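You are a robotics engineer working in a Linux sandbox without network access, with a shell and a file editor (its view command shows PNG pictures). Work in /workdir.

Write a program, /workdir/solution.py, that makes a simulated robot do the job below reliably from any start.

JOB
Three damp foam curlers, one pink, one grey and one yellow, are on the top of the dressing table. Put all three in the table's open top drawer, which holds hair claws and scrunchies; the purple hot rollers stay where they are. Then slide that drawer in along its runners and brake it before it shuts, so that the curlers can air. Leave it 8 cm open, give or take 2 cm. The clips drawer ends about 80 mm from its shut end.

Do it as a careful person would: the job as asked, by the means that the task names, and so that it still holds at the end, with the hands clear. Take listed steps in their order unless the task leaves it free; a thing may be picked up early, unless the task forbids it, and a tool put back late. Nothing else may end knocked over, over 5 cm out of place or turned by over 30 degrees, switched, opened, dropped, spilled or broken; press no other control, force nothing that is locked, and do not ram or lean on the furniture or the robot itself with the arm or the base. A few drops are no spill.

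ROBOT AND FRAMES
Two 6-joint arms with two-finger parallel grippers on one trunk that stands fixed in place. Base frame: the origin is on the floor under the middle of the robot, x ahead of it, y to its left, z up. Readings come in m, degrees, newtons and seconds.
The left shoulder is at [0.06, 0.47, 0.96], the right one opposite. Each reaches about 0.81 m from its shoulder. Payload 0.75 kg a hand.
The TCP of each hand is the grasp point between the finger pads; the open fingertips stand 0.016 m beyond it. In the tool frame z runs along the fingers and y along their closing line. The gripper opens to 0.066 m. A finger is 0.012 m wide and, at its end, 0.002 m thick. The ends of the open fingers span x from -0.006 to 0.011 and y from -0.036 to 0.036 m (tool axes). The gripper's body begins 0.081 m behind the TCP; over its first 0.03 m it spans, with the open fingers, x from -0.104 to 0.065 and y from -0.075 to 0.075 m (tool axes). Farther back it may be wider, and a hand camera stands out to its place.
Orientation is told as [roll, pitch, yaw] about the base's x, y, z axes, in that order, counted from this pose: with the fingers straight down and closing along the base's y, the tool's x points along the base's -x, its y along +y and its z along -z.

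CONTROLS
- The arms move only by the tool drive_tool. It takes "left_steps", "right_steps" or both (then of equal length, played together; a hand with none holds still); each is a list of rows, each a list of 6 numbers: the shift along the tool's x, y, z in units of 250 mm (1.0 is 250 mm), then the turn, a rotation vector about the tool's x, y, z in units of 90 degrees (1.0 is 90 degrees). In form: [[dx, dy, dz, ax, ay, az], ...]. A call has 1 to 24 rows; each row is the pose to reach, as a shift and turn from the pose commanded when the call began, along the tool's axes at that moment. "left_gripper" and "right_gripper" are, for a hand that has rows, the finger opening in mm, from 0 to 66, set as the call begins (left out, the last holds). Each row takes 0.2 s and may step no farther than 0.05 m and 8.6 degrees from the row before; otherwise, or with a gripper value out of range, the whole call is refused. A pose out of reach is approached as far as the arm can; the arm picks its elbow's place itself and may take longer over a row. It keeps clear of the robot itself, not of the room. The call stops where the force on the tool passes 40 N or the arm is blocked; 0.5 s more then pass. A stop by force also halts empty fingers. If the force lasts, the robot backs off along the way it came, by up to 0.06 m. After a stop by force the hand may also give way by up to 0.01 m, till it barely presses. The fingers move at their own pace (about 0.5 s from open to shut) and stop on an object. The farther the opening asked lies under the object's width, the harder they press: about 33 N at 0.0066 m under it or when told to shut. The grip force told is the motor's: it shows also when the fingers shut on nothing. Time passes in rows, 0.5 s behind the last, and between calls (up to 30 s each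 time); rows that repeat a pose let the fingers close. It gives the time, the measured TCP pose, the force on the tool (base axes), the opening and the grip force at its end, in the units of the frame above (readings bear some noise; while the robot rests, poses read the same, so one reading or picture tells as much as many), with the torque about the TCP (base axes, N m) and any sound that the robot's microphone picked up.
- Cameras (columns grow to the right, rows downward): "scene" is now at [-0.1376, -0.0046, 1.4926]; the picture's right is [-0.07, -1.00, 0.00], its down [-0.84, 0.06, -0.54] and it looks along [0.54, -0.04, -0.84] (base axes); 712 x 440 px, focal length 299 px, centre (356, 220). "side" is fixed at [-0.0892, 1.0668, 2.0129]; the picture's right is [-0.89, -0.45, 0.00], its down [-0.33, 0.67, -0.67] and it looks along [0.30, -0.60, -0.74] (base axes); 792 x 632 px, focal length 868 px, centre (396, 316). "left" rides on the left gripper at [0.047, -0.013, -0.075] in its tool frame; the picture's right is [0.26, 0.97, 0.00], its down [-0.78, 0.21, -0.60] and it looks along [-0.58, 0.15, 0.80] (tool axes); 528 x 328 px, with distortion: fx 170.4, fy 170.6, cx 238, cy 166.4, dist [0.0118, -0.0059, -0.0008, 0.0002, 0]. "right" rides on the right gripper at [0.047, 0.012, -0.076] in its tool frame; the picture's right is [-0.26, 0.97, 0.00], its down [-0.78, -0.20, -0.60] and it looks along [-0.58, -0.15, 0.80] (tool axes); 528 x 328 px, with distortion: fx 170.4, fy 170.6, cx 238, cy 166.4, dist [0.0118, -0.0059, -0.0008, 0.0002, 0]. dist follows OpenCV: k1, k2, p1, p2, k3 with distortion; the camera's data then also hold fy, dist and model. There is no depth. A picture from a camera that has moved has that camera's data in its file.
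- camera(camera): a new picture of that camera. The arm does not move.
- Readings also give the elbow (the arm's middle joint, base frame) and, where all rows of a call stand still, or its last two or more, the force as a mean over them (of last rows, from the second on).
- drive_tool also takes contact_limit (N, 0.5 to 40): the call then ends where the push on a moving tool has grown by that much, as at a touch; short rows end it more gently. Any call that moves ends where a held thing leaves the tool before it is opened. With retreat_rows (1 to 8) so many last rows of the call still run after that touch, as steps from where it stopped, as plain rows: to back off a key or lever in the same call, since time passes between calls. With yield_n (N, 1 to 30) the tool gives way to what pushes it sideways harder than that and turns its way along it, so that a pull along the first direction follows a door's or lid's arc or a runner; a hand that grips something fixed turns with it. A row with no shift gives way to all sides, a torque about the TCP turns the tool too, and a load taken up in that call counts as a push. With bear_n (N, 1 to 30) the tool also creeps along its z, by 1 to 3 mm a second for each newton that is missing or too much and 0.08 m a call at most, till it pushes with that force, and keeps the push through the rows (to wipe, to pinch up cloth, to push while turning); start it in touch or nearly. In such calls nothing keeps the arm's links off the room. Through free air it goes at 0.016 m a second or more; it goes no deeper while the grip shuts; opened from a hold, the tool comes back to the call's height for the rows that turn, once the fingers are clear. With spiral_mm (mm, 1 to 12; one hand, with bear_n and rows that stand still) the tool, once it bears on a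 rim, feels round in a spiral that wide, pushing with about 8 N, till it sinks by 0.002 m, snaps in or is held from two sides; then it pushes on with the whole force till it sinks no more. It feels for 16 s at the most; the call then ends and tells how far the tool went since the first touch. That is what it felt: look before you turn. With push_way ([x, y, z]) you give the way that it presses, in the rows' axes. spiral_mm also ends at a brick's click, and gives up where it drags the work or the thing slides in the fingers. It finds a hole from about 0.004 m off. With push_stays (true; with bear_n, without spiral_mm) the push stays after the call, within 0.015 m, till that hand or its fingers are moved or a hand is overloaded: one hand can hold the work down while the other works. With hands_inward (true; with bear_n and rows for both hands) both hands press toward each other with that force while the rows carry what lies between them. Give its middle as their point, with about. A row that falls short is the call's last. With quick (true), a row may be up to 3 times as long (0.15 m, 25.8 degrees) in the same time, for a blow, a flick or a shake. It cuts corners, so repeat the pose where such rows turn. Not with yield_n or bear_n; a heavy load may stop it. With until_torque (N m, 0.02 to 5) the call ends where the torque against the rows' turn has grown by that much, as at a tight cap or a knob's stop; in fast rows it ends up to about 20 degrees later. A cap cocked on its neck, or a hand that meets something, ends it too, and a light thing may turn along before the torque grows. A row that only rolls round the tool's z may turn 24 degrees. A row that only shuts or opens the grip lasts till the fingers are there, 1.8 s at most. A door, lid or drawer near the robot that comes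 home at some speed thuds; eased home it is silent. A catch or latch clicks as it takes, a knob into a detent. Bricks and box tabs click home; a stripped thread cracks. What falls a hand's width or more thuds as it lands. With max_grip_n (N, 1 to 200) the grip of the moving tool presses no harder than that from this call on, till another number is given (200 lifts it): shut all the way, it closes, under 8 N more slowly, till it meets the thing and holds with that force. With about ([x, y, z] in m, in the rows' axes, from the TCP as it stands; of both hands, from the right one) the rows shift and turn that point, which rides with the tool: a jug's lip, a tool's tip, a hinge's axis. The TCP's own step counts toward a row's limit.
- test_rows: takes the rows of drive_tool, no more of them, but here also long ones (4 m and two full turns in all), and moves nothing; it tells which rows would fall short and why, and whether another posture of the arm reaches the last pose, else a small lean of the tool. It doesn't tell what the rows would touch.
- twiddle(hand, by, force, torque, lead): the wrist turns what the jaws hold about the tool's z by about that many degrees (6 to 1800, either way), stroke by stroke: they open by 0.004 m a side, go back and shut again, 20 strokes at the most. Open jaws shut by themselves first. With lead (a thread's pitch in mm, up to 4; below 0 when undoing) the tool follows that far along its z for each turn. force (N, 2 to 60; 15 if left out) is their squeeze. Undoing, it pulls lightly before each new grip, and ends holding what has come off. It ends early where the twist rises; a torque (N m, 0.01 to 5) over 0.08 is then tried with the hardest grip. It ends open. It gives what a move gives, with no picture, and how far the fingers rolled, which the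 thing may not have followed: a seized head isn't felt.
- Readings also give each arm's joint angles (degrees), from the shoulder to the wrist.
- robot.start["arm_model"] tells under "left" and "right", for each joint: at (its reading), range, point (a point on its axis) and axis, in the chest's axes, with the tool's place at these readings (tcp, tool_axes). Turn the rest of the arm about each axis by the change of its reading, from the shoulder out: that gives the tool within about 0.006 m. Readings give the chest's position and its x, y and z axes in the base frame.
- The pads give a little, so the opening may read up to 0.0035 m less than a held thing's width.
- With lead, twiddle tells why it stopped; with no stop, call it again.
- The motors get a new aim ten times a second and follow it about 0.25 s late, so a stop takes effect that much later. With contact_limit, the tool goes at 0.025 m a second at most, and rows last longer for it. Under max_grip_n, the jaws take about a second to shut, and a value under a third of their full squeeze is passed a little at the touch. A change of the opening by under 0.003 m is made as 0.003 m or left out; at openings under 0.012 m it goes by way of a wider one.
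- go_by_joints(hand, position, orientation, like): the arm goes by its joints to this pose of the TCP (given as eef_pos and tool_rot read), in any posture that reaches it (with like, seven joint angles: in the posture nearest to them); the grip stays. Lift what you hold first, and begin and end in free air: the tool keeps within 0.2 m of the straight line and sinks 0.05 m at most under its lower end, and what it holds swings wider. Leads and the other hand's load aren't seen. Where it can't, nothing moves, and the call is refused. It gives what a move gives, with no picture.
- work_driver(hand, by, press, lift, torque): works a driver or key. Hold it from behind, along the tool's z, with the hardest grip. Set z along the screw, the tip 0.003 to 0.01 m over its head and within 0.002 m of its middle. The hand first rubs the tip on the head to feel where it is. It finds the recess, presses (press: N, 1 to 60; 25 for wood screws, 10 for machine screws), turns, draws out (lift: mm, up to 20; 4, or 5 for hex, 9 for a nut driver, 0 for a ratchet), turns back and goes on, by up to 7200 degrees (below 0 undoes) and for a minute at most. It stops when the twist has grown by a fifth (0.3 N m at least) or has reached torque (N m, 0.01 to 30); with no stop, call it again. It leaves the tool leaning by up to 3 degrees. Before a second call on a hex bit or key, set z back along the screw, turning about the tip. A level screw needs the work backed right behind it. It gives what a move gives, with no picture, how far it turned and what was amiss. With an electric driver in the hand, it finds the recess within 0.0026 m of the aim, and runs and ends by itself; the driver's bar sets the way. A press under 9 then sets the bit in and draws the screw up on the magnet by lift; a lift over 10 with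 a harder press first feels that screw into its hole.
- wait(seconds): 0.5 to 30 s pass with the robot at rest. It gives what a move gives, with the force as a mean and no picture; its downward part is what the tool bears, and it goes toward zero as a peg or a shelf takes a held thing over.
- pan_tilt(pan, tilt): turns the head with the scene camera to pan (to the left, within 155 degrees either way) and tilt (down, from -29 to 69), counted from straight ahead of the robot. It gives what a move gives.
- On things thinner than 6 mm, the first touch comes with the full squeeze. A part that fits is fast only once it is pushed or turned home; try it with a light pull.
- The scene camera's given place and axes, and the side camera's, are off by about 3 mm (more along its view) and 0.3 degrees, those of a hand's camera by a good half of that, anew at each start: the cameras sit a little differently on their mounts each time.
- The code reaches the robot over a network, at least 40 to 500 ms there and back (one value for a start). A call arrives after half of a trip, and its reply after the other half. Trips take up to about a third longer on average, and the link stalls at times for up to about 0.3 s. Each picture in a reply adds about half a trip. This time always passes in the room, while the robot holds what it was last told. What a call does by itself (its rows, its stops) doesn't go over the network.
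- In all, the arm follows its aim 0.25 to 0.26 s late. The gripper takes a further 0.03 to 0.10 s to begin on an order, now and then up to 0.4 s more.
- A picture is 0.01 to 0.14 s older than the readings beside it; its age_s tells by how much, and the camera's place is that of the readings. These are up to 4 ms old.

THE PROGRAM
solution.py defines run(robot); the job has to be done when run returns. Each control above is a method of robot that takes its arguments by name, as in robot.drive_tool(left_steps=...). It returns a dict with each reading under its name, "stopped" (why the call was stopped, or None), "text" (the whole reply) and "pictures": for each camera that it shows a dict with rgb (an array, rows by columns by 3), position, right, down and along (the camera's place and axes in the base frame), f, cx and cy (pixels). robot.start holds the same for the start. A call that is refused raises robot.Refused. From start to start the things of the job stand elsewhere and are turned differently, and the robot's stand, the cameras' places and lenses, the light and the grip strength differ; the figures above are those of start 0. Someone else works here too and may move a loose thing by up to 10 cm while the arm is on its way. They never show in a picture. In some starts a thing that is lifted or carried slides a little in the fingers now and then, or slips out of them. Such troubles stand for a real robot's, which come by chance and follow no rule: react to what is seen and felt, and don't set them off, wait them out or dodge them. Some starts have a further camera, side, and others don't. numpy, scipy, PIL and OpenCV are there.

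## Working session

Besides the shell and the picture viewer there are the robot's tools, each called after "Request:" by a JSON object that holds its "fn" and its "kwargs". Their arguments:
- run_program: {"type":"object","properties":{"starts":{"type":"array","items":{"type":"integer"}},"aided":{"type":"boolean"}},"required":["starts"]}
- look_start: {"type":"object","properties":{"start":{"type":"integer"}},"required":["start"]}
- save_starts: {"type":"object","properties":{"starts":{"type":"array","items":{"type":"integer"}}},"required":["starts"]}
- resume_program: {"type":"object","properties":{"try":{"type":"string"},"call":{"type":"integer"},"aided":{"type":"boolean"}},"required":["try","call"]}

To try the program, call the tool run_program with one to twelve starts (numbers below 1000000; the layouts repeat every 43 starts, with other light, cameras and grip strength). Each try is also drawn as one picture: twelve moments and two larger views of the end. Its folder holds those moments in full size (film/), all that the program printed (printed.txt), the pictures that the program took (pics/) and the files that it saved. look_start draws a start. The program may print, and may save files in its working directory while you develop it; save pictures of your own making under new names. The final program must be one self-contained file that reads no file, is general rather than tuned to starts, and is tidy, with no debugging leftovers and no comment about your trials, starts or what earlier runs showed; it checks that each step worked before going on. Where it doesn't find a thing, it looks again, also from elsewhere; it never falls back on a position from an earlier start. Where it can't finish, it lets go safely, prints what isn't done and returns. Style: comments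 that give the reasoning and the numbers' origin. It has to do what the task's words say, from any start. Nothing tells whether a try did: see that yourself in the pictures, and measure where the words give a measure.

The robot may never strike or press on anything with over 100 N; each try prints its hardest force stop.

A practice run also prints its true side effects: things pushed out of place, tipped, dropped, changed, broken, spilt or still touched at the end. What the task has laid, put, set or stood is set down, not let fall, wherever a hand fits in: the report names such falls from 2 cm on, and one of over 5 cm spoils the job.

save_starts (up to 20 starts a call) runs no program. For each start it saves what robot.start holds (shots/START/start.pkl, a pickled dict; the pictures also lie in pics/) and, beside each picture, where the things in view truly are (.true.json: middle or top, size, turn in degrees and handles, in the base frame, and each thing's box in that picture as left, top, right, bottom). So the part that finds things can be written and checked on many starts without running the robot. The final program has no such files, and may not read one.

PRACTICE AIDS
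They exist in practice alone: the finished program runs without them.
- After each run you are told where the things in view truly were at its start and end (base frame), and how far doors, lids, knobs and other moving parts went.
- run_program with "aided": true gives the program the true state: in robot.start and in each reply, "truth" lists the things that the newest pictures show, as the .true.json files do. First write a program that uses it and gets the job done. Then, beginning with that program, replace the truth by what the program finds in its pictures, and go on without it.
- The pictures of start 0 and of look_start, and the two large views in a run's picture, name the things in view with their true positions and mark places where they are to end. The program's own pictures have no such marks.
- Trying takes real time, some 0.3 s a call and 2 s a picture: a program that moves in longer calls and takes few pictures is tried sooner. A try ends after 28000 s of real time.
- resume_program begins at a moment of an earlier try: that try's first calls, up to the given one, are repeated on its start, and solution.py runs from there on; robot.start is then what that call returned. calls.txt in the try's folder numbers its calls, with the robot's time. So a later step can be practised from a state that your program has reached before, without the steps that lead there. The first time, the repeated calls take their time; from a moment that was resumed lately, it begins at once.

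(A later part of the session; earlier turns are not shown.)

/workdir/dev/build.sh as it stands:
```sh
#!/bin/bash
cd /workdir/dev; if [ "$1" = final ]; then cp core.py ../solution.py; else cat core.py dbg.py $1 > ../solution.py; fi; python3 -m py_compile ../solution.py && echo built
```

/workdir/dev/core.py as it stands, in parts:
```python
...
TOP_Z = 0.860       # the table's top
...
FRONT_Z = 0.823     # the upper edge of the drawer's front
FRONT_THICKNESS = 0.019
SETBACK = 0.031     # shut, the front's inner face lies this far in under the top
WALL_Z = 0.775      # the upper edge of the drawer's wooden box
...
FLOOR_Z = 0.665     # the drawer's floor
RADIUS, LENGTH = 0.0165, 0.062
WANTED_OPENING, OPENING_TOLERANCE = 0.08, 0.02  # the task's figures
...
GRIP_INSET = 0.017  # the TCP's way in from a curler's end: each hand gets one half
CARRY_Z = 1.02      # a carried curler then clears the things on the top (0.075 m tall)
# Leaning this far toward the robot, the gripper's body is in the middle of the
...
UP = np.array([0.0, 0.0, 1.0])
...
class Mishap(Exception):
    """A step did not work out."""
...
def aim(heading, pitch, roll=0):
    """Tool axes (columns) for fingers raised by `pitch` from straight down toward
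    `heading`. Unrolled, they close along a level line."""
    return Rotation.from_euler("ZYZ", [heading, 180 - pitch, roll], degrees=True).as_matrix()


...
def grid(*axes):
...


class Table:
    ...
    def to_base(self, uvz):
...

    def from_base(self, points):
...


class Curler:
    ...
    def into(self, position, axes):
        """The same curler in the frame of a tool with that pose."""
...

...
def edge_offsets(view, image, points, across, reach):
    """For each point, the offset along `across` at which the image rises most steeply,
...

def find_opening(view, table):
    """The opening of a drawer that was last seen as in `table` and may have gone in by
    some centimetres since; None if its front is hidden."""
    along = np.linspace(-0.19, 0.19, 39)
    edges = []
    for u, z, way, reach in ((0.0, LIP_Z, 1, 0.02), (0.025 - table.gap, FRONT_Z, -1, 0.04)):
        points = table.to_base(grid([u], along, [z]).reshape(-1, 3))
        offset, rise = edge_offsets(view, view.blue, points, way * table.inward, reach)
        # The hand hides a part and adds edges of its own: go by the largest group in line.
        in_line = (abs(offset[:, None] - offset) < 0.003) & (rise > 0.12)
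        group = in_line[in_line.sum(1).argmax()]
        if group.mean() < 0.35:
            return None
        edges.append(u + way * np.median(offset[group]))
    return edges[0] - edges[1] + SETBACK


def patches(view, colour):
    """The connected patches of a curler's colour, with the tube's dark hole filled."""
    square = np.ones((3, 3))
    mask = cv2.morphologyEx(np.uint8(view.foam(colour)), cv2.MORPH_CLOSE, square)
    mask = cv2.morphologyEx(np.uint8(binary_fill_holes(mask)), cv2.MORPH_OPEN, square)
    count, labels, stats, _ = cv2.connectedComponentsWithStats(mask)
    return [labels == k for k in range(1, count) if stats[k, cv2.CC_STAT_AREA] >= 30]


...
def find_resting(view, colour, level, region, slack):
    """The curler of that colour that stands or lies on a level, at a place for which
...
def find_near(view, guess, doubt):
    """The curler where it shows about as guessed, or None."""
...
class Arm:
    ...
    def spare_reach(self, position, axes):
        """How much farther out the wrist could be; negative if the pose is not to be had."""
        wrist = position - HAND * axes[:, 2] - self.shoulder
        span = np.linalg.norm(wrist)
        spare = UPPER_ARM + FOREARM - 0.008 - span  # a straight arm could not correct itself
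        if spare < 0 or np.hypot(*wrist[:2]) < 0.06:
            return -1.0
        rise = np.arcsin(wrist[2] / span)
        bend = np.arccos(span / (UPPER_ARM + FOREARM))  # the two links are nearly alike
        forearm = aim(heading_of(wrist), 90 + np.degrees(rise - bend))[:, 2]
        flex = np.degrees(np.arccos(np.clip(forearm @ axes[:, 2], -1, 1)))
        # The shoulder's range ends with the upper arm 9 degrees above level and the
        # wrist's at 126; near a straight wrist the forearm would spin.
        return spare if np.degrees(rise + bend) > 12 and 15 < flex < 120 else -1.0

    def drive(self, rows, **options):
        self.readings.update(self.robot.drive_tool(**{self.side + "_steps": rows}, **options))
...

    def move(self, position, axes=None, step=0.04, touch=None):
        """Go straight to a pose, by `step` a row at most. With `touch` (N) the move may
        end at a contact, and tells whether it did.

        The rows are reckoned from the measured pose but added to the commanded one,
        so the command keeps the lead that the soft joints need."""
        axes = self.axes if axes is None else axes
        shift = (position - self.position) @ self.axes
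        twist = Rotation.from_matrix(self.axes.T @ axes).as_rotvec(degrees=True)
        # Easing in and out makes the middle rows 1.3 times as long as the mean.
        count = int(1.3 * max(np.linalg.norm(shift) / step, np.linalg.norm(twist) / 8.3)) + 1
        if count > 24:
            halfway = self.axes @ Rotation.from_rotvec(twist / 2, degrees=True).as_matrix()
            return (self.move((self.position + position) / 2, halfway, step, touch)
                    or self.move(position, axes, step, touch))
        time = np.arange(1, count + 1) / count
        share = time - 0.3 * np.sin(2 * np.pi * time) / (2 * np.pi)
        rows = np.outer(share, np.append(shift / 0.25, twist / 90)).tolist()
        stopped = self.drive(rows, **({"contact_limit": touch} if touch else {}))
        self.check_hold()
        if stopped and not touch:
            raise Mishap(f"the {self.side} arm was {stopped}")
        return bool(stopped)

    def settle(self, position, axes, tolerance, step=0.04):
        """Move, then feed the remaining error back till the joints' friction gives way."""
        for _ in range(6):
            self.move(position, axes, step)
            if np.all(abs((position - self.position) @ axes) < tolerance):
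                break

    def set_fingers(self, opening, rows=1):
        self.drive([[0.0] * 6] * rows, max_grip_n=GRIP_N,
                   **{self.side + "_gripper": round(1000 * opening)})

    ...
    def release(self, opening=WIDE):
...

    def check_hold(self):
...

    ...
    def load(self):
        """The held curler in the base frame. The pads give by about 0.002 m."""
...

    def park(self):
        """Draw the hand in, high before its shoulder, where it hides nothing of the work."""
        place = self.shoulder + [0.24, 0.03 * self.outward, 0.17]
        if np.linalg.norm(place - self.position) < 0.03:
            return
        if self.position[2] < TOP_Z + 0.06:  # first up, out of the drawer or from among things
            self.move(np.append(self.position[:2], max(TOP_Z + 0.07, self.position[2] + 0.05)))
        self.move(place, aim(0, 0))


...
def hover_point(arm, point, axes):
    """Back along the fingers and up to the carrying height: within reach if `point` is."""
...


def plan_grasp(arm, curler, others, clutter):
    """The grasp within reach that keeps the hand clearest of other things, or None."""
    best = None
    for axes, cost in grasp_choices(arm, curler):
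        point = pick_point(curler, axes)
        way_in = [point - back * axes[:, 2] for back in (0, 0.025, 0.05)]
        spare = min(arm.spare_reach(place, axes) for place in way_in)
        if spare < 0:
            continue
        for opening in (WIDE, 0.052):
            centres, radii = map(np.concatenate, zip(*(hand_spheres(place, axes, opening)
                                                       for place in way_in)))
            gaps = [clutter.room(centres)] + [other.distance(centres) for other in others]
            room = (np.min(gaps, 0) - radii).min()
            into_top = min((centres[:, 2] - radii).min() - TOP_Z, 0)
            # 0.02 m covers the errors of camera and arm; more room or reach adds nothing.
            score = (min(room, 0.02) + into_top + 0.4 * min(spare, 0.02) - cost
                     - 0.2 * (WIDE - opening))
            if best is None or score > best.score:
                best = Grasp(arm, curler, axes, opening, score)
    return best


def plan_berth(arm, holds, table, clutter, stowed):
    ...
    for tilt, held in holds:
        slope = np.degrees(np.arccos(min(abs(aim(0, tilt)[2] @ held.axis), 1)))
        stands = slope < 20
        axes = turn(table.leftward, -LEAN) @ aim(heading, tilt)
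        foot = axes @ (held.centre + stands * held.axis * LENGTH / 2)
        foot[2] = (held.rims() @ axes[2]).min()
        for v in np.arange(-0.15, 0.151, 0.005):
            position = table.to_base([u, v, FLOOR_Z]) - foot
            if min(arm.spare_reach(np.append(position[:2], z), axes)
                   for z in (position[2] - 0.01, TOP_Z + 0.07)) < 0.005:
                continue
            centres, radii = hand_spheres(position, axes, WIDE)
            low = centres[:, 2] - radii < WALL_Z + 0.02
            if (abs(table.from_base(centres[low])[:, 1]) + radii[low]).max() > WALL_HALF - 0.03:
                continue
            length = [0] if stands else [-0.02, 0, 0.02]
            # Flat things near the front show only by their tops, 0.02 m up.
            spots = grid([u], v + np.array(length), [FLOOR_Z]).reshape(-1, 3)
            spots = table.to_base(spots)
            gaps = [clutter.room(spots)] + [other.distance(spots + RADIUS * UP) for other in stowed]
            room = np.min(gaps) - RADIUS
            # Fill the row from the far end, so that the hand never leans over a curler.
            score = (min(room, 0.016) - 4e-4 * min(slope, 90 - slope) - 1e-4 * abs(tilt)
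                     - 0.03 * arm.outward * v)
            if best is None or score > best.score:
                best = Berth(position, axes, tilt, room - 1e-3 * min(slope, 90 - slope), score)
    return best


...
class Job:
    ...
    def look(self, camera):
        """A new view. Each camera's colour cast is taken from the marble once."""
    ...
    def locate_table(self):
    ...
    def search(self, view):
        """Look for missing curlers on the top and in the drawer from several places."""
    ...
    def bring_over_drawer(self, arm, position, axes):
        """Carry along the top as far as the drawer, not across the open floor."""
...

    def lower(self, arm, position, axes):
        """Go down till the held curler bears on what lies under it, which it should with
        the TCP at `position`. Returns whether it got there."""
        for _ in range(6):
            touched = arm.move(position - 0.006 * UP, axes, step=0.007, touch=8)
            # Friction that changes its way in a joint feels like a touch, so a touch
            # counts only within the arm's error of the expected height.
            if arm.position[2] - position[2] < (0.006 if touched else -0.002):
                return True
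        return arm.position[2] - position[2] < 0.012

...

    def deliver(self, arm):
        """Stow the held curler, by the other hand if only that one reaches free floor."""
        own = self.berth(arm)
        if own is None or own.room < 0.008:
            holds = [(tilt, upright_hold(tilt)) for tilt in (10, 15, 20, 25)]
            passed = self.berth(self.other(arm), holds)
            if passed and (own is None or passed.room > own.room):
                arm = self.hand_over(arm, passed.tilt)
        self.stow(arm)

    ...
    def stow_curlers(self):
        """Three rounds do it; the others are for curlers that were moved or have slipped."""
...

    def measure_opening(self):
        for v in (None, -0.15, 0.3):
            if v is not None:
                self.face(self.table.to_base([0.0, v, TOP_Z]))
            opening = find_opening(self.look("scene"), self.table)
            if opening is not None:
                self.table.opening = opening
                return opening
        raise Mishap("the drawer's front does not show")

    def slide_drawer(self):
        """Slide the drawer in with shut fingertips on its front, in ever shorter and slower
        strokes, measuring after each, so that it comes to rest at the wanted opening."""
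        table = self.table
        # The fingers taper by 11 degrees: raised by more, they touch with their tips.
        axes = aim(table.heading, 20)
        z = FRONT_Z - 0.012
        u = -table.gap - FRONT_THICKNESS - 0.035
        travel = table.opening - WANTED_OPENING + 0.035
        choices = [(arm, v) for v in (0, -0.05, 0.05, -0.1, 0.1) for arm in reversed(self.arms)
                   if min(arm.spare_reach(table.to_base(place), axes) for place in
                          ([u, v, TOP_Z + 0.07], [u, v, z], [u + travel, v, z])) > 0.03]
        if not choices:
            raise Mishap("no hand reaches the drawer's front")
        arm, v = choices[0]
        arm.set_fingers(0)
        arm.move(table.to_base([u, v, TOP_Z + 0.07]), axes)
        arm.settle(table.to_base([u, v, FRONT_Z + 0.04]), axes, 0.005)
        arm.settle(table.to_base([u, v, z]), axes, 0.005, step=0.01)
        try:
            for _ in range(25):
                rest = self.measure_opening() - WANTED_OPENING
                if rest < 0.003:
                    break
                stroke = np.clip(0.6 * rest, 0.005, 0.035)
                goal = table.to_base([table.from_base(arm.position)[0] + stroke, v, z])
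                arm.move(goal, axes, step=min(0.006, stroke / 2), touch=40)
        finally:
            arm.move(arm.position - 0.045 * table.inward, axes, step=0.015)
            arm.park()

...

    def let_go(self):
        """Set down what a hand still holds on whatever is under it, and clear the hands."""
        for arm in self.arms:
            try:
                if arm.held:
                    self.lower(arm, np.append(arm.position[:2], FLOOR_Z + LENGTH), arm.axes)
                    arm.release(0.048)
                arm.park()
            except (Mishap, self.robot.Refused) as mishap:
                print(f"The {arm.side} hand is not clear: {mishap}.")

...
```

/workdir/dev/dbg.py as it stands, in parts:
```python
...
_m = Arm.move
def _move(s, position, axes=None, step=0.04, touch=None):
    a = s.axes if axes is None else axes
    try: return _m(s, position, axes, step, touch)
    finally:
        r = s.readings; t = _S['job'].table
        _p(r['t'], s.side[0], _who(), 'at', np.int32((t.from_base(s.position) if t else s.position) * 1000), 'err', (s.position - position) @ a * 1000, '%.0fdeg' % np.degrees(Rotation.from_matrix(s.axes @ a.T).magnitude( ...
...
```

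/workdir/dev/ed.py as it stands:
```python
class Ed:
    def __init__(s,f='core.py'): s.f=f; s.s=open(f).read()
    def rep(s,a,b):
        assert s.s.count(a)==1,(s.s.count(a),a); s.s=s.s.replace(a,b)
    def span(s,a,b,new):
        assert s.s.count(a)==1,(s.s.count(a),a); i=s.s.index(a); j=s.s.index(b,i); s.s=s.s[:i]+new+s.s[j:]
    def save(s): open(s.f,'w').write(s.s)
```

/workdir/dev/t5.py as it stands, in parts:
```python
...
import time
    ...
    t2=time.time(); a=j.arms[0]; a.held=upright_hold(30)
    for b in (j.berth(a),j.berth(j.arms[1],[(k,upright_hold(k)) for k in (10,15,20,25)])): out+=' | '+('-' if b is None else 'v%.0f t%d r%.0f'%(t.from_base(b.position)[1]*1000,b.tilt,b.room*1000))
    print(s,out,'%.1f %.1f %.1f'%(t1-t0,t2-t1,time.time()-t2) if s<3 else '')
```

View /workdir/dev/v/b.png

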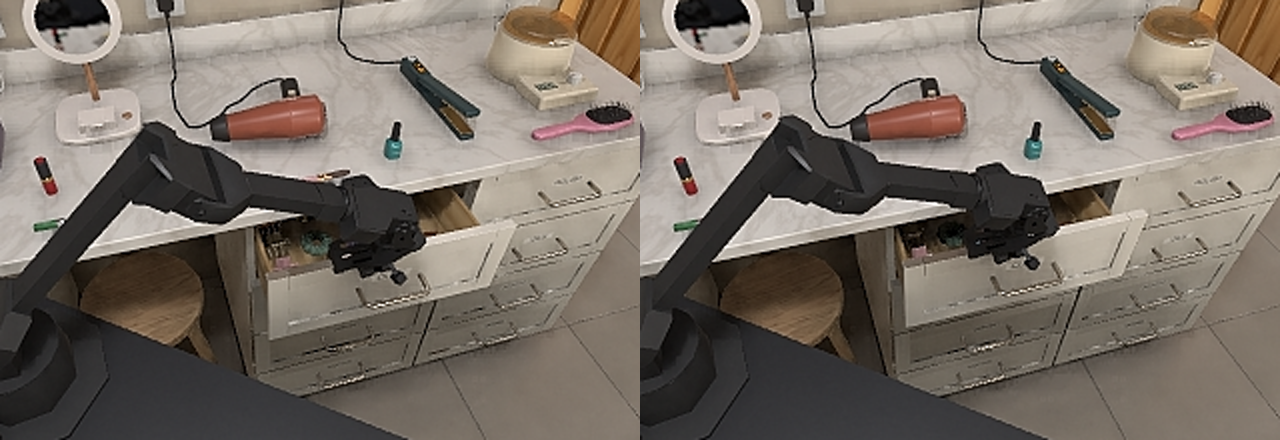

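```bash
cd /workdir/dev; python3 - <<'E'
from ed import Ed
e=Ed()
e.span("def find_opening(view, table):","def patches(",'''def find_opening(view, table):
    """The opening of a drawer that stands within 0.025 m of where `table` has it; None if
    its front is hidden."""
    points = grid([-table.gap], np.linspace(-0.19, 0.19, 39), [FRONT_Z]).reshape(-1, 3)
    offset, rise = edge_offsets(view, view.blue, table.to_base(points), -table.inward, 0.028)
    # The hand hides a part and adds edges of its own: go by the largest group in line.
    in_line = (abs(offset[:, None] - offset) < 0.002) & (rise > 0.12) & (abs(offset) < 0.025)
    group = in_line[in_line.sum(1).argmax()]
    return table.opening + np.median(offset[group]) if group.mean() > 0.33 else None


''')
e.span("    def move(self, position, axes=None","    def settle(",'''    def move(self, position, axes=None, step=0.04):
        """Go straight to a pose, by `step` a row at most.

        The rows are reckoned from the measured pose but added to the commanded one,
        so the command keeps the lead that the soft joints need."""
        axes = self.axes if axes is None else axes
        shift = (position - self.position) @ self.axes
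        twist = Rotation.from_matrix(self.axes.T @ axes).as_rotvec(degrees=True)
        # Easing in and out makes the middle rows 1.3 times as long as the mean.
        count = int(1.3 * max(np.linalg.norm(shift) / step, np.linalg.norm(twist) / 8.3)) + 1
        if count > 24:
            halfway = self.axes @ Rotation.from_rotvec(twist / 2, degrees=True).as_matrix()
            self.move((self.position + position) / 2, halfway, step)
            self.move(position, axes, step)
            return
        time = np.arange(1, count + 1) / count
        share = time - 0.3 * np.sin(2 * np.pi * time) / (2 * np.pi)
        stopped = self.drive(np.outer(share, np.append(shift / 0.25, twist / 90)).tolist())
        self.check_hold()
        if stopped:
            raise Mishap(f"the {self.side} arm was {stopped}")

    def lower(self, position, axes):
        """Go down to a pose, or till the hand bears on something. Returns the height left.

        The force reading swings by 40 N where the elbow reverses, so a touch is told by
        the lag instead. The soft arm presses by about 0.5 N for each mm of it."""
        lag = 0.0
        while (rest := self.position[2] - position[2]) > 0.004 and lag < 0.024:
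            goal = position + max(rest - 0.022, 0) * UP
            self.move(goal, axes, step=0.008)
            lag = max(lag + self.position[2] - goal[2], 0)
        return rest

''')
e.rep('''        # The shoulder's range ends with the upper arm 9 degrees above level and the
        # wrist's at 126; near a straight wrist the forearm would spin.
        return spare if np.degrees(rise + bend) > 12 and 15 < flex < 120 else -1.0''','''        # The shoulder's range ends with the upper arm 9 degrees above level and the
        # wrist's at 126. Near a straight wrist the forearm would spin: 0.001 m a degree.
        if np.degrees(rise + bend) < 12 or flex > 120:
            return -1.0
        return min(spare, 0.001 * (flex - 12))''')
e.rep('''            if min(arm.spare_reach(np.append(position[:2], z), axes)
                   for z in (position[2] - 0.01, TOP_Z + 0.07)) < 0.005:
                continue''','''            spare = min(arm.spare_reach(np.append(position[:2], z), axes)
                        for z in (position[2] - 0.01, WALL_Z, CLEAR_Z))
            if spare < 0:
                continue''')
e.span("            # Fill the row from the far end","            if best is None or score > best.score:\n                best = Berth",'''            askew = max(min(slope, 90 - slope) - 8, 0)  # from 8 degrees it settles gently
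            # Fill the row from the far end, so that the hand never leans over a curler.
            score = (min(room, 0.012) + 0.3 * min(spare, 0.015) - 4e-4 * askew
                     - 1e-4 * abs(tilt) - 0.08 * arm.outward * v)
''')
e.rep("room - 1e-3 * min(slope, 90 - slope), score)","room - 1e-3 * askew, score)")
e.rep("CARRY_Z = 1.02 ","CLEAR_Z = 0.92      # the TCP's height at which a held curler is out of the drawer's mouth\nCARRY_Z = 1.02 ")
e.span("    def lower(self, arm, position, axes):","    def deliver(",'''    def line_up(self, arm):
        """Hover over a berth, and see on the way whether the curler has slid in the fingers."""
        if berth := self.berth(arm):
            above = np.append(berth.position[:2], CLEAR_Z)
            self.bring_over_drawer(arm, hover_point(arm, above, berth.axes), berth.axes)
            seen = find_near(self.look(arm.side), arm.load(), (0.008, 0.001, 0.012, 2, 10))
            if seen and seen.match > 0.87:
                arm.held = seen.into(arm.position, arm.axes)
            return self.berth(arm) or berth
        raise Mishap(f"the {arm.side} hand does not reach the drawer's floor")

    def stow(self, arm):
        """Set the held curler on the drawer's floor and take the hand out."""
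        berth = self.line_up(arm)
        for shift in (0.0, -0.012, 0.012):  # if the hand meets the drawer's mouth, try beside it
            position, axes = berth.position + shift * self.table.inward, berth.axes
            above = np.append(position[:2], CLEAR_Z)
            arm.move(above, axes)
            # This far down only the fingers are in the mouth; from there on, feel the way.
            arm.move(np.append(position[:2], FRONT_Z + 0.02), axes, step=0.02)
            # Aim 0.005 m deep, as the arm may read that much low; a scrunchie is 0.02 m thick.
            if arm.lower(position - 0.005 * UP, axes) < 0.035:
                break
            arm.move(above, axes, step=0.02)
        else:
            raise Mishap("the hand does not get down into the drawer")
        curler = self.stowed[arm.held.colour] = arm.load()
        arm.release(0.048)  # wider open, the gripper would fill the drawer's mouth
        arm.move(arm.position + 0.07 * UP, axes, step=0.012)
        arm.move(above, axes)
        # It was felt in the fingers right down to the floor; see how it has come to rest.
        self.stowed[curler.colour] = find_resting(
            self.look(arm.side), curler.colour, FLOOR_Z,
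            lambda point: np.linalg.norm(point - curler.centre) < 0.06, self.HAND_SLACK) or curler

    def put_back(self, arm, position, axes):
        """Set a curler that cannot be stowed down where it was taken."""
        hover = hover_point(arm, position, axes)
        arm.move(hover, axes)
        arm.move(position + 0.04 * UP, axes)
        arm.lower(position - 0.005 * UP, axes)
        arm.release(0.052)
        arm.move(hover, axes)

''')
e.rep("for tilt in (10, 15, 20, 25)]","for tilt in range(0, 26, 5)]")
e.span("    def measure_opening(self):","    def let_go(",'''    def measure_opening(self):
        """Bring the drawer's opening up to date; False if its front is hidden."""
        opening = find_opening(self.look("scene"), self.table)
        self.table.opening = opening or self.table.opening
        return opening is not None

    def slide_drawer(self):
        """Slide the drawer in with shut fingertips on its front, in ever shorter and slower
        strokes, measuring after each, so that it comes to rest at the wanted opening."""
        table = self.table
        # The fingers taper by 11 degrees: raised by more, they touch with their tips.
        axes = aim(table.heading, 20)
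        z = FRONT_Z - 0.012
        u = -table.gap - FRONT_THICKNESS - 0.035
        travel = table.opening - WANTED_OPENING + 0.035
        choices = [(arm, v) for v in (0, -0.05, 0.05, -0.1, 0.1) for arm in reversed(self.arms)
                   if min(arm.spare_reach(table.to_base(place), axes) for place in
                          ([u, v, CLEAR_Z], [u, v, z], [u + travel, v, z])) > 0.015]
        if not choices:
            raise Mishap("no hand reaches the drawer's front")
        arm, v = choices[0]
        arm.set_fingers(0)
        arm.move(table.to_base([u, v, CLEAR_Z]), axes)
        arm.move(table.to_base([u, v, FRONT_Z + 0.05]), axes)
        # While the fingertips push, the TCP trails the front's inner face by about this.
        trail = FRONT_THICKNESS + 0.01
        try:
            if arm.lower(table.to_base([u, v, z]), axes) > 0.012:
                raise Mishap("the fingers do not get down before the drawer")
            for _ in range(25):
                rest = table.opening - WANTED_OPENING
                if rest < 0.003:
                    break
                stroke = np.clip(0.6 * rest, 0.005, 0.035)
                arm.move(table.to_base([u + stroke, v, z]), axes, step=min(0.006, stroke / 2))
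                u, before = table.from_base(arm.position)[0], table.opening
                table.opening = min(before, SETBACK - u - trail)
                if self.measure_opening() and table.opening < before - 0.003:
                    trail = -table.gap - u
        finally:
            arm.move(arm.position - 0.045 * table.inward, axes, step=0.015)
            arm.park()

    def do(self):
        self.locate_table()
        self.stow_curlers()
        if self.waiting:
            raise Mishap("not all curlers could be taken from the top")
        for _ in range(4):
            try:
                self.slide_drawer()
            except Mishap as mishap:
                print(f"Starting over at the drawer: {mishap}.")
            if not self.measure_opening():
                self.locate_table()
            if self.table.opening < WANTED_OPENING + OPENING_TOLERANCE / 2:
                break

''')
e.rep("                    self.lower(arm, np.append(arm.position[:2], FLOOR_Z + LENGTH), arm.axes)\n",
"                    arm.move(arm.position - 0.02 * UP)  # takes up the joints' friction\n                    arm.lower(np.append(arm.position[:2], FLOOR_Z + RADIUS), arm.axes)\n")
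e.span("    def settle(","    def set_fingers(","")
e.rep('''        if self.position[2] < TOP_Z + 0.06:  # first up, out of the drawer or from among things
            self.move(np.append(self.position[:2], max(TOP_Z + 0.07, self.position[2] + 0.05)))''','''        if self.position[2] < CLEAR_Z - 0.01:  # first up, out of the drawer or from among things
            self.move(np.append(self.position[:2], max(CLEAR_Z, self.position[2] + 0.05)))''')
e.save()
d=Ed('dbg.py')
d.rep("def _move(s, position, axes=None, step=0.04, touch=None):","def _move(s, position, axes=None, step=0.04):")
d.rep("_m(s, position, axes, step, touch)","_m(s, position, axes, step)")
d.save()
E
sed -i 's/for k in (10,15,20,25)/for k in range(0,26,5)/' t5.py; python3 t5.py | cut -d'|' -f2- | paste - - | nl -v0 -i2; ./build.sh
```

```text
     0	 l p30 s28 | v46 t40 r-0 | v22 t0 r15 0.3 0.1 0.1	 l p30 s25 | v-92 t30 r21 | v17 t25 r28 0.4 0.1 0.1
     2	 l p30 s28 | v31 t40 r8 | v22 t0 r13 0.3 0.1 0.1	 l p25 s26 | - | v22 t0 r15 
     4	 l p25 s27 | - | v22 t0 r14 	 l p30 s28 | - | v117 t5 r5 
     6	 l p35 s28 | - | v127 t10 r10 	 l p35 s11 | v91 t15 r-5 | v22 t0 r14 
     8	 l p30 s28 | - | v127 t25 r12 	 l p30 s28 | v-27 t30 r54 | v22 t0 r16 
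    10	 l p25 s27 | v-135 t20 r11 | - 	 l p30 s28 | - | v117 t10 r7 
    12	 l p25 s27 | v-131 t25 r12 | - 	 l p30 s28 | v57 t35 r-5 | v117 t15 r6 
    14	 l p30 s25 | v22 t35 r17 | v27 t20 r13 	 l p55 s1 | - | v22 t0 r15 
    16	 l p30 s27 | v23 t30 r12 | v27 t5 r12 	 l p30 s28 | - | v117 t15 r7 
    18	 l p30 s28 | v41 t40 r2 | v27 t0 r12 	 l p30 s26 | v57 t35 r-5 | v27 t0 r13 
    20	 l p30 s28 | v36 t40 r6 | v117 t10 r6 	 l p25 s27 | v-77 t30 r64 | - 
    22	 l p30 s-16 | v79 t25 r-8 | v27 t0 r13 	 l p65 s4 | v32 t35 r13 | v32 t0 r13 
    24	 l p25 s23 | v46 t40 r1 | v22 t0 r15 	 l p30 s28 | - | v27 t0 r12 
    26	 l p30 s28 | v62 t35 r-7 | v117 t5 r6 	 l p25 s24 | - | v117 t5 r6 
    28	 l p40 s22 | v22 t35 r15 | v22 t0 r15 	 l p30 s28 | v78 t30 r-9 | v122 t10 r6 
    30	 l p35 s24 | v-111 t25 r15 | v27 t20 r15 	 l p25 s28 | v27 t35 r11 | v117 t5 r5 
    32	 l p30 s28 | v-8 t35 r45 | v27 t0 r14 	 l p25 s27 | v-135 t20 r12 | - 
    34	 l p30 s28 | v46 t40 r1 | v27 t0 r12 	 l p30 s24 | v31 t40 r10 | v117 t5 r5 
    36	 l p30 s26 | v41 t40 r4 | v27 t0 r14 	 l p30 s25 | v36 t40 r5 | v22 t0 r15 
    38	 l p30 s28 | - | v27 t0 r12 	 l p25 s28 | v-130 t20 r11 | - 
built
```

```bash
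cd /workdir/dev; sed -i 's/score = (min(room, 0.012) + 0.3/score = (4 * min(room, 0.012) + 0.3/' core.py; ./build.sh; cat > sm.py <<'E'
# one-paragraph summary of each trace of a run
import sys,glob,re,numpy as np
for d in sorted(glob.glob(f'/workdir/runs/{int(sys.argv[1]):03d}_*'),key=lambda d:int(d.split('start')[1])):
    try: L=open(d+'/trace.txt').read().split('\n')
    except: continue
    F=lambda l: np.array(re.search(r'F \[(.*?)\]',l)[1].split(),float)
    at=lambda l: re.search(r'at \[(.*?)\]',l)[1].split()
    push=[int(np.linalg.norm(F(l))) for l in L if 'slide_drawer<do' in l]
    side=[l.split()[1] for l in L if 'slide_drawer<do' in l][:1]
    o=[]
    for i,l in enumerate(L):
        if 'fingers (0,)' in l and 'find_near' in L[i-1]:
            n=0;k=i-1
            while 'close_in' in L[k-2]: n+=1;k-=3
            o.append('%s%d%s'%(l.split()[1].upper(),n,re.sub(r'\s+',' ',re.search(r'tool (\[.*?\])',L[i-1])[1])))
        if 'fingers (0.048' in l and 'lower' in L[i-1]: o.append('set(%s Fz%d)\n    '%(','.join(at(L[i-1])),F(L[i-1])[2]))
    print(d.split('/')[-1],'maxF',max(int(np.linalg.norm(F(l))) for l in L if ' F [' in l and 'slide_drawer<do' not in l),'push',side,push[2:-1],[l.strip() for l in L if 'SOUND' in l],'\n    ',' '.join(o).strip())
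E
```

```text
built
```

Request:
{"fn": "run_program", "kwargs": {"starts": [0,1,14,21,19,39], "aided": true}}

```text
start 0: the program ran to its end; ended at 367 s after 187 calls; force stops 0; side effects: none; picture: runs/009_start0/film.png
truly, at the start (base frame, m): foam curler middle [0.529, 0.144, 0.891], turned 130.0 degrees; clips drawer top [0.577, -0.116, 0.665], turned -84.0 degrees; foam curler middle [0.624, 0.297, 0.891], turned 101.0 degrees; foam curler middle [0.648, 0.192, 0.891], turned -91.0 degrees; clips drawer middle [0.509, -0.123, 0.699], slid to 0.21 (shut 0.0, open 0.385); hot roller middle [0.522, 0.703, 0.891], turned -84.0 degrees; powder compact lid middle [0.499, 0.831, 0.875], turned to -0.0 degrees (shut 0.0, open 125.0); hot roller middle [0.53, 0.633, 0.891], turned -84.0 degrees; powder compact middle [0.499, 0.831, 0.866], turned -70.0 degrees; hot roller middle [0.537, 0.564, 0.891], turned -84.0 degrees; makeup brush middle [0.557, -0.009, 0.866], turned -84.0 degrees; steamer key middle [0.632, 0.884, 0.922], slid to -0.0 (shut 0.0, open 0.002); nail polish cap middle [0.606, -0.183, 0.902], turned -84.0 degrees; hot roller switch middle [0.648, 0.606, 0.897], turned to -8.0 degrees (shut -8.0, open 8.0); nail polish bottle middle [0.606, -0.183, 0.879], turned -84.0 degrees; rechargeable battery middle [0.521, 0.431, 0.867], turned -84.0 degrees
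truly, at the end (base frame, m): foam curler middle [0.592, -0.21, 0.696], turned -127.0 degrees; foam curler middle [0.582, -0.095, 0.696], turned -113.0 degrees; foam curler middle [0.588, -0.148, 0.696], turned 67.0 degrees; clips drawer middle [0.636, -0.109, 0.699], slid to 0.0824 (shut 0.0, open 0.385); hot roller middle [0.537, 0.564, 0.891], turned -84.0 degrees; rechargeable battery middle [0.521, 0.431, 0.867], turned -84.0 degrees; hot roller middle [0.53, 0.633, 0.891], turned -84.0 degrees; hot roller middle [0.522, 0.703, 0.891], turned -84.0 degrees; lipstick cap middle [0.61, 0.441, 0.911], turned -84.0 degrees; lipstick middle [0.61, 0.441, 0.875], turned -84.0 degrees; hairbrush middle [0.624, -0.583, 0.88], turned -81.0 degrees; hot roller switch middle [0.648, 0.606, 0.897], turned to -8.0 degrees (shut -8.0, open 8.0)
truly, parts that move: clips drawer slides from 0 (shut) to 385 (open) mm: 210 at the start, 82.4 to 210 on the way, 82.4 at the end; powder compact lid turns from 0 (shut) to 125 (open) degrees: -0 at the start, -0 to -0 on the way, -0 at the end; steamer key slides from 0 (shut) to 2 (open) mm: -0 at the start, -0 to -0 on the way, -0 at the end; hot roller switch turns from -8 (shut) to 8 (open) degrees: -8 at the start, -8 to -8 on the way, -8 at the end; hair dryer switch slides from 0 (shut) to 16 (open) mm: -0 at the start, -0 to -0 on the way, -0 at the end; mirror light key slides from 0 (shut) to 2 (open) mm: -0 at the start, -0 to -0 on the way, -0 at the end; battery cover turns from 0 (shut) to 100 (open) degrees: -0 at the start, -0 to -0 on the way, -0 at the end; hair claw jaw turns from 0 (shut) to 42 (open) degrees: -0 at the start, -0 to -0 on the way, -0 at the end
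Looking again: the pink curler is not before the left hand.
Done: the curlers are in the drawer, 82 mm open.

start 1: the program ran to its end; ended at 265 s after 165 calls; force stops 0; side effects: none; picture: runs/009_start1/film.png
truly, at the start (base frame, m): foam curler middle [0.788, 0.313, 0.891], turned 134.0 degrees; clips drawer top [0.587, 0.032, 0.665], turned -95.0 degrees; foam curler middle [0.631, 0.391, 0.891], turned -4.0 degrees; foam curler middle [0.669, 0.455, 0.891], turned -90.0 degrees; clips drawer middle [0.519, 0.038, 0.699], slid to 0.21 (shut 0.0, open 0.385); hairbrush middle [0.543, -0.436, 0.88], turned -92.0 degrees; wax warmer dial middle [0.644, -0.493, 0.904], turned to 0.0 degrees (shut 0.0, open 180.0); wax warmer lid middle [0.763, -0.476, 0.975], turned to -0.0 degrees (shut 0.0, open 105.0); wax warmer middle [0.729, -0.473, 0.912], turned -95.0 degrees; straightener jaw middle [0.68, -0.207, 0.905], turned to 10.0 degrees (shut 0.0, open 10.0); polish drawer middle [0.687, -0.439, 0.699], slid to 0.0 (shut 0.0, open 0.385)
truly, at the end (base frame, m): foam curler middle [0.593, 0.041, 0.696], turned -163.0 degrees; foam curler middle [0.585, -0.071, 0.696], turned -81.0 degrees; foam curler middle [0.595, -0.024, 0.696], turned -172.0 degrees; clips drawer middle [0.65, 0.026, 0.699], slid to 0.0786 (shut 0.0, open 0.385); hairbrush middle [0.543, -0.436, 0.88], turned -92.0 degrees; wax warmer dial middle [0.644, -0.493, 0.904], turned to 0.0 degrees (shut 0.0, open 180.0); rechargeable battery middle [0.637, 0.579, 0.867], turned -95.0 degrees
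truly, parts that move: clips drawer slides from 0 (shut) to 385 (open) mm: 210 at the start, 78.6 to 210 on the way, 78.6 at the end; wax warmer dial turns from 0 (shut) to 180 (open) degrees: 0 at the start, 0 to 0 on the way, 0 at the end; wax warmer lid turns from 0 (shut) to 105 (open) degrees: -0 at the start, -0 to -0 on the way, -0 at the end; straightener jaw turns from 0 (shut) to 10 (open) degrees: 10 at the start, 10 to 10 on the way, 10 at the end; polish drawer slides from 0 (shut) to 385 (open) mm: 0 at the start, 0 to 0 on the way, 0 at the end; battery cover turns from 0 (shut) to 100 (open) degrees: -0 at the start, -0 to -0 on the way, -0 at the end; mirror light key slides from 0 (shut) to 2 (open) mm: -0 at the start, -0 to -0 on the way, -0 at the end; makeup mirror head turns from 0 (shut) to 40 (open) degrees: 0 at the start, 0 to 0 on the way, 0 at the end
Looking again: the curlers do not stay put.
Looking again: no curler on the top is within reach.
Done: the curlers are in the drawer, 78 mm open.

start 14: the program ran to its end; ended at 329 s after 204 calls; force stops 4, the hardest at 40 N; side effects: none; picture: runs/009_start14/film.png
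truly, at the start (base frame, m): foam curler middle [0.732, 0.324, 0.891], turned -69.0 degrees; clips drawer top [0.636, -0.029, 0.665], turned -86.0 degrees; foam curler middle [0.628, 0.266, 0.891], turned 174.0 degrees; foam curler middle [0.663, 0.329, 0.891], turned -92.0 degrees; clips drawer middle [0.568, -0.034, 0.699], slid to 0.21 (shut 0.0, open 0.385); nail polish cap middle [0.662, -0.097, 0.902], turned -86.0 degrees; makeup brush middle [0.62, 0.079, 0.866], turned -86.0 degrees; nail polish bottle middle [0.662, -0.097, 0.879], turned -86.0 degrees; scrunchie middle [0.451, -0.069, 0.675], turned -83.0 degrees; scrunchie middle [0.446, 0.033, 0.675], turned -88.0 degrees; hair claw jaw middle [0.414, 0.121, 0.68], turned to -0.0 degrees (shut 0.0, open 42.0)
truly, at the end (base frame, m): foam curler middle [0.585, -0.12, 0.696], turned 60.0 degrees; clips drawer top [0.697, -0.025, 0.665], turned -86.0 degrees; foam curler middle [0.569, -0.005, 0.696], turned 74.0 degrees; foam curler middle [0.583, -0.065, 0.696], turned 69.0 degrees; clips drawer middle [0.629, -0.029, 0.699], slid to 0.1488 (shut 0.0, open 0.385); rechargeable battery middle [0.601, 0.52, 0.867], turned -86.0 degrees; hot roller middle [0.622, 0.652, 0.891], turned -86.0 degrees; hairbrush middle [0.664, -0.498, 0.88], turned -83.0 degrees
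truly, parts that move: clips drawer slides from 0 (shut) to 385 (open) mm: 210 at the start, 148.8 to 210 on the way, 148.8 at the end; hair claw jaw turns from 0 (shut) to 42 (open) degrees: -0 at the start, -0 to -0 on the way, -0 at the end; hair dryer switch slides from 0 (shut) to 16 (open) mm: -0 at the start, -0 to -0 on the way, -0 at the end; mirror light key slides from 0 (shut) to 2 (open) mm: -0 at the start, -0 to -0 on the way, -0 at the end; battery cover turns from 0 (shut) to 100 (open) degrees: -0 at the start, -0 to -0 on the way, -0 at the end; hair claw jaw turns from 0 (shut) to 42 (open) degrees: -0 at the start, -0 to -0 on the way, -0 at the end; hair claw jaw turns from 0 (shut) to 42 (open) degrees: -0 at the start, -0 to -0 on the way, -0 at the end; hair claw jaw turns from 0 (shut) to 42 (open) degrees: -0 at the start, -0 to -0 on the way, -0 at the end
Starting over at the drawer: the right arm was stopped in row 4 (right hand): the force on the tool passed its limit at 40 N (the readings are from after the stop); the commanded pose is now the measured one.
Starting over at the drawer: the right arm was stopped in row 3 (right hand): the force on the tool passed its limit at 40 N (the readings are from after the stop); the commanded pose is now the measured one.
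Starting over at the drawer: the right arm was stopped in row 3 (right hand): the force on the tool passed its limit at 40 N (the readings are from after the stop); the commanded pose is now the measured one.
Starting over at the drawer: the right arm was stopped in row 2 (right hand): the force on the tool passed its limit at 40 N (the readings are from after the stop); the commanded pose is now the measured one.
Not done: the drawer does not stand 8 cm open.

start 21: the program ran to its end; ended at 195 s after 118 calls; force stops 0; side effects: none; picture: runs/009_start21/film.png
truly, at the start (base frame, m): foam curler middle [0.533, 0.342, 0.891], turned -26.0 degrees; clips drawer top [0.619, 0.167, 0.665], turned -52.0 degrees; foam curler middle [0.414, 0.486, 0.891], turned 130.0 degrees; foam curler middle [0.578, 0.552, 0.891], turned 30.0 degrees; clips drawer middle [0.565, 0.125, 0.699], slid to 0.21 (shut 0.0, open 0.385); lipstick cap middle [0.352, 0.656, 0.911], turned -52.0 degrees; rechargeable battery middle [0.281, 0.6, 0.867], turned -52.0 degrees; lipstick middle [0.352, 0.656, 0.875], turned -52.0 degrees; makeup brush middle [0.545, 0.247, 0.866], turned -52.0 degrees; makeup mirror head middle [0.59, 0.728, 1.06], turned to 0.0 degrees (shut 0.0, open 40.0); battery cover middle [0.531, 0.682, 0.894], turned to -0.0 degrees (shut 0.0, open 100.0); hot roller middle [0.224, 0.721, 0.891], turned -52.0 degrees; mirror light key middle [0.577, 0.644, 0.878], slid to -0.0 (shut 0.0, open 0.002); hair dryer middle [0.699, 0.393, 0.885], turned 117.0 degrees; lighted makeup mirror middle [0.565, 0.708, 0.945], turned -52.0 degrees; hair dryer switch middle [0.73, 0.348, 0.911], slid to -0.0 (shut 0.0, open 0.016)
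truly, at the end (base frame, m): foam curler middle [0.552, 0.261, 0.696], turned -58.0 degrees; foam curler middle [0.658, 0.131, 0.696], turned 70.0 degrees; foam curler middle [0.612, 0.183, 0.696], turned -25.0 degrees; clips drawer middle [0.665, 0.203, 0.699], slid to 0.0831 (shut 0.0, open 0.385); lipstick cap middle [0.352, 0.656, 0.911], turned -52.0 degrees; rechargeable battery middle [0.281, 0.6, 0.867], turned -52.0 degrees; lipstick middle [0.352, 0.656, 0.875], turned -52.0 degrees; hot roller middle [0.224, 0.721, 0.891], turned -52.0 degrees; makeup mirror head middle [0.59, 0.728, 1.06], turned to 0.0 degrees (shut 0.0, open 40.0); battery cover middle [0.531, 0.682, 0.894], turned to -0.0 degrees (shut 0.0, open 100.0); hot roller middle [0.181, 0.777, 0.891], turned -52.0 degrees; hot roller switch middle [0.296, 0.816, 0.897], turned to -8.0 degrees (shut -8.0, open 8.0); mirror light key middle [0.577, 0.644, 0.878], slid to -0.0 (shut 0.0, open 0.002); lighted makeup mirror middle [0.565, 0.708, 0.945], turned -52.0 degrees; hot roller lid middle [0.338, 0.899, 0.955], turned to -0.0 degrees (shut 0.0, open 105.0); hot roller middle [0.138, 0.832, 0.891], turned -52.0 degrees
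truly, parts that move: clips drawer slides from 0 (shut) to 385 (open) mm: 210 at the start, 83.1 to 210 on the way, 83.1 at the end; makeup mirror head turns from 0 (shut) to 40 (open) degrees: 0 at the start, 0 to 0 on the way, 0 at the end; battery cover turns from 0 (shut) to 100 (open) degrees: -0 at the start, -0 to -0 on the way, -0 at the end; mirror light key slides from 0 (shut) to 2 (open) mm: -0 at the start, -0 to -0 on the way, -0 at the end; hair dryer switch slides from 0 (shut) to 16 (open) mm: -0 at the start, -0 to -0 on the way, -0 at the end; hot roller switch turns from -8 (shut) to 8 (open) degrees: -8 at the start, -8 to -8 on the way, -8 at the end; hot roller lid turns from 0 (shut) to 105 (open) degrees: -0 at the start, -0 to -0 on the way, -0 at the end; hair claw jaw turns from 0 (shut) to 42 (open) degrees: -0 at the start, -0 to -0 on the way, -0 at the end
Done: the curlers are in the drawer, 82 mm open.

start 19: the program ran to its end; ended at 298 s after 179 calls; force stops 0; side effects: none; picture: runs/009_start19/film.png
truly, at the start (base frame, m): foam curler middle [0.592, 0.129, 0.891], turned -9.0 degrees; clips drawer top [0.578, -0.11, 0.665], turned -87.0 degrees; foam curler middle [0.551, 0.308, 0.891], turned -179.0 degrees; foam curler middle [0.676, 0.33, 0.891], turned 1.0 degrees; clips drawer middle [0.509, -0.114, 0.699], slid to 0.21 (shut 0.0, open 0.385); makeup brush middle [0.563, -0.002, 0.866], turned -87.0 degrees; nail polish cap middle [0.602, -0.179, 0.902], turned -87.0 degrees; nail polish bottle middle [0.602, -0.179, 0.879], turned -87.0 degrees; scrunchie middle [0.389, -0.045, 0.675], turned -89.0 degrees; hair claw jaw middle [0.358, 0.043, 0.68], turned to -0.0 degrees (shut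 0.0, open 42.0); hair claw middle [0.376, 0.043, 0.688], turned -92.0 degrees; scrunchie middle [0.392, -0.147, 0.675], turned -84.0 degrees; hair claw jaw middle [0.417, 0.045, 0.68], turned to -0.0 degrees (shut 0.0, open 42.0); hair claw middle [0.435, 0.046, 0.688], turned -86.0 degrees; rechargeable battery middle [0.551, 0.439, 0.867], turned -87.0 degrees; scrunchie middle [0.489, -0.04, 0.675], turned -91.0 degrees
truly, at the end (base frame, m): foam curler middle [0.597, -0.139, 0.696], turned 1.0 degrees; foam curler middle [0.594, -0.093, 0.696], turned 157.0 degrees; foam curler middle [0.597, -0.191, 0.696], turned 25.0 degrees; clips drawer middle [0.639, -0.107, 0.699], slid to 0.0802 (shut 0.0, open 0.385); rechargeable battery middle [0.551, 0.439, 0.867], turned -87.0 degrees; hot roller middle [0.575, 0.57, 0.891], turned -87.0 degrees; hot roller middle [0.571, 0.64, 0.891], turned -87.0 degrees; hairbrush middle [0.598, -0.58, 0.88], turned -84.0 degrees; lipstick cap middle [0.641, 0.444, 0.911], turned -87.0 degrees; hot roller middle [0.568, 0.71, 0.891], turned -87.0 degrees; lipstick middle [0.641, 0.444, 0.875], turned -87.0 degrees
truly, parts that move: clips drawer slides from 0 (shut) to 385 (open) mm: 210 at the start, 80.2 to 210 on the way, 80.2 at the end; hair claw jaw turns from 0 (shut) to 42 (open) degrees: -0 at the start, -0 to -0 on the way, -0 at the end; hair claw jaw turns from 0 (shut) to 42 (open) degrees: -0 at the start, -0 to -0 on the way, -0 at the end; hair claw jaw turns from 0 (shut) to 42 (open) degrees: -0 at the start, -0 to -0 on the way, -0 at the end; battery cover turns from 0 (shut) to 100 (open) degrees: -0 at the start, -0 to -0 on the way, -0 at the end; mirror light key slides from 0 (shut) to 2 (open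) mm: -0 at the start, -0 to -0 on the way, -0 at the end; hot roller switch turns from -8 (shut) to 8 (open) degrees: -8 at the start, -8 to -8 on the way, -8 at the end; makeup mirror head turns from 0 (shut) to 40 (open) degrees: 0 at the start, 0 to 0 on the way, 0 at the end
Done: the curlers are in the drawer, 80 mm open.

start 39: the program ran to its end; ended at 188 s after 141 calls; force stops 0; side effects: none; picture: runs/009_start39/film.png
truly, at the start (base frame, m): foam curler middle [0.279, 0.526, 0.891], turned -152.0 degrees; clips drawer top [0.532, 0.261, 0.665], turned -52.0 degrees; foam curler middle [0.22, 0.64, 0.891], turned 131.0 degrees; foam curler middle [0.347, 0.544, 0.891], turned 138.0 degrees; clips drawer middle [0.478, 0.218, 0.699], slid to 0.21 (shut 0.0, open 0.385); makeup brush middle [0.457, 0.34, 0.866], turned -52.0 degrees; hair dryer middle [0.611, 0.487, 0.885], turned 118.0 degrees; lipstick cap middle [0.262, 0.748, 0.911], turned -52.0 degrees; rechargeable battery middle [0.192, 0.692, 0.867], turned -52.0 degrees; makeup mirror head middle [0.5, 0.822, 1.06], turned to 0.0 degrees (shut 0.0, open 40.0); hair dryer switch middle [0.642, 0.443, 0.911], slid to -0.0 (shut 0.0, open 0.016); lipstick middle [0.262, 0.748, 0.875], turned -52.0 degrees; mirror light key middle [0.487, 0.738, 0.878], slid to -0.0 (shut 0.0, open 0.002); battery cover middle [0.442, 0.776, 0.894], turned to -0.0 degrees (shut 0.0, open 100.0)
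truly, at the end (base frame, m): foam curler middle [0.622, 0.157, 0.696], turned 147.0 degrees; foam curler middle [0.589, 0.193, 0.696], turned 41.0 degrees; foam curler middle [0.543, 0.251, 0.696], turned 56.0 degrees; clips drawer middle [0.582, 0.3, 0.699], slid to 0.0779 (shut 0.0, open 0.385); lipstick cap middle [0.262, 0.748, 0.911], turned -52.0 degrees; rechargeable battery middle [0.192, 0.692, 0.867], turned -52.0 degrees; lipstick middle [0.262, 0.748, 0.875], turned -52.0 degrees; makeup brush middle [0.457, 0.34, 0.866], turned -52.0 degrees; hair dryer middle [0.611, 0.487, 0.885], turned 118.0 degrees; makeup mirror head middle [0.5, 0.822, 1.06], turned to 0.0 degrees (shut 0.0, open 40.0); battery cover middle [0.442, 0.776, 0.894], turned to -0.0 degrees (shut 0.0, open 100.0); mirror light key middle [0.487, 0.738, 0.878], slid to -0.0 (shut 0.0, open 0.002); hot roller middle [0.134, 0.813, 0.891], turned -52.0 degrees; hair dryer switch middle [0.642, 0.443, 0.911], slid to -0.0 (shut 0.0, open 0.016); lighted makeup mirror middle [0.475, 0.802, 0.945], turned -52.0 degrees
truly, parts that move: clips drawer slides from 0 (shut) to 385 (open) mm: 210 at the start, 77.9 to 210 on the way, 77.9 at the end; makeup mirror head turns from 0 (shut) to 40 (open) degrees: 0 at the start, 0 to 0 on the way, 0 at the end; hair dryer switch slides from 0 (shut) to 16 (open) mm: -0 at the start, -0 to -0 on the way, -0 at the end; mirror light key slides from 0 (shut) to 2 (open) mm: -0 at the start, -0 to -0 on the way, -0 at the end; battery cover turns from 0 (shut) to 100 (open) degrees: -0 at the start, -0 to -0 on the way, -0 at the end; hair claw jaw turns from 0 (shut) to 42 (open) degrees: -0 at the start, -0 to -0 on the way, -0 at the end; hair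 claw jaw turns from 0 (shut) to 42 (open) degrees: -0 at the start, -0 to -0 on the way, -0 at the end; hair claw jaw turns from 0 (shut) to 42 (open) degrees: -0 at the start, -0 to -0 on the way, -0 at the end
Looking again: the grey curler is not before the left hand.
Done: the curlers are in the drawer, 78 mm open.
```

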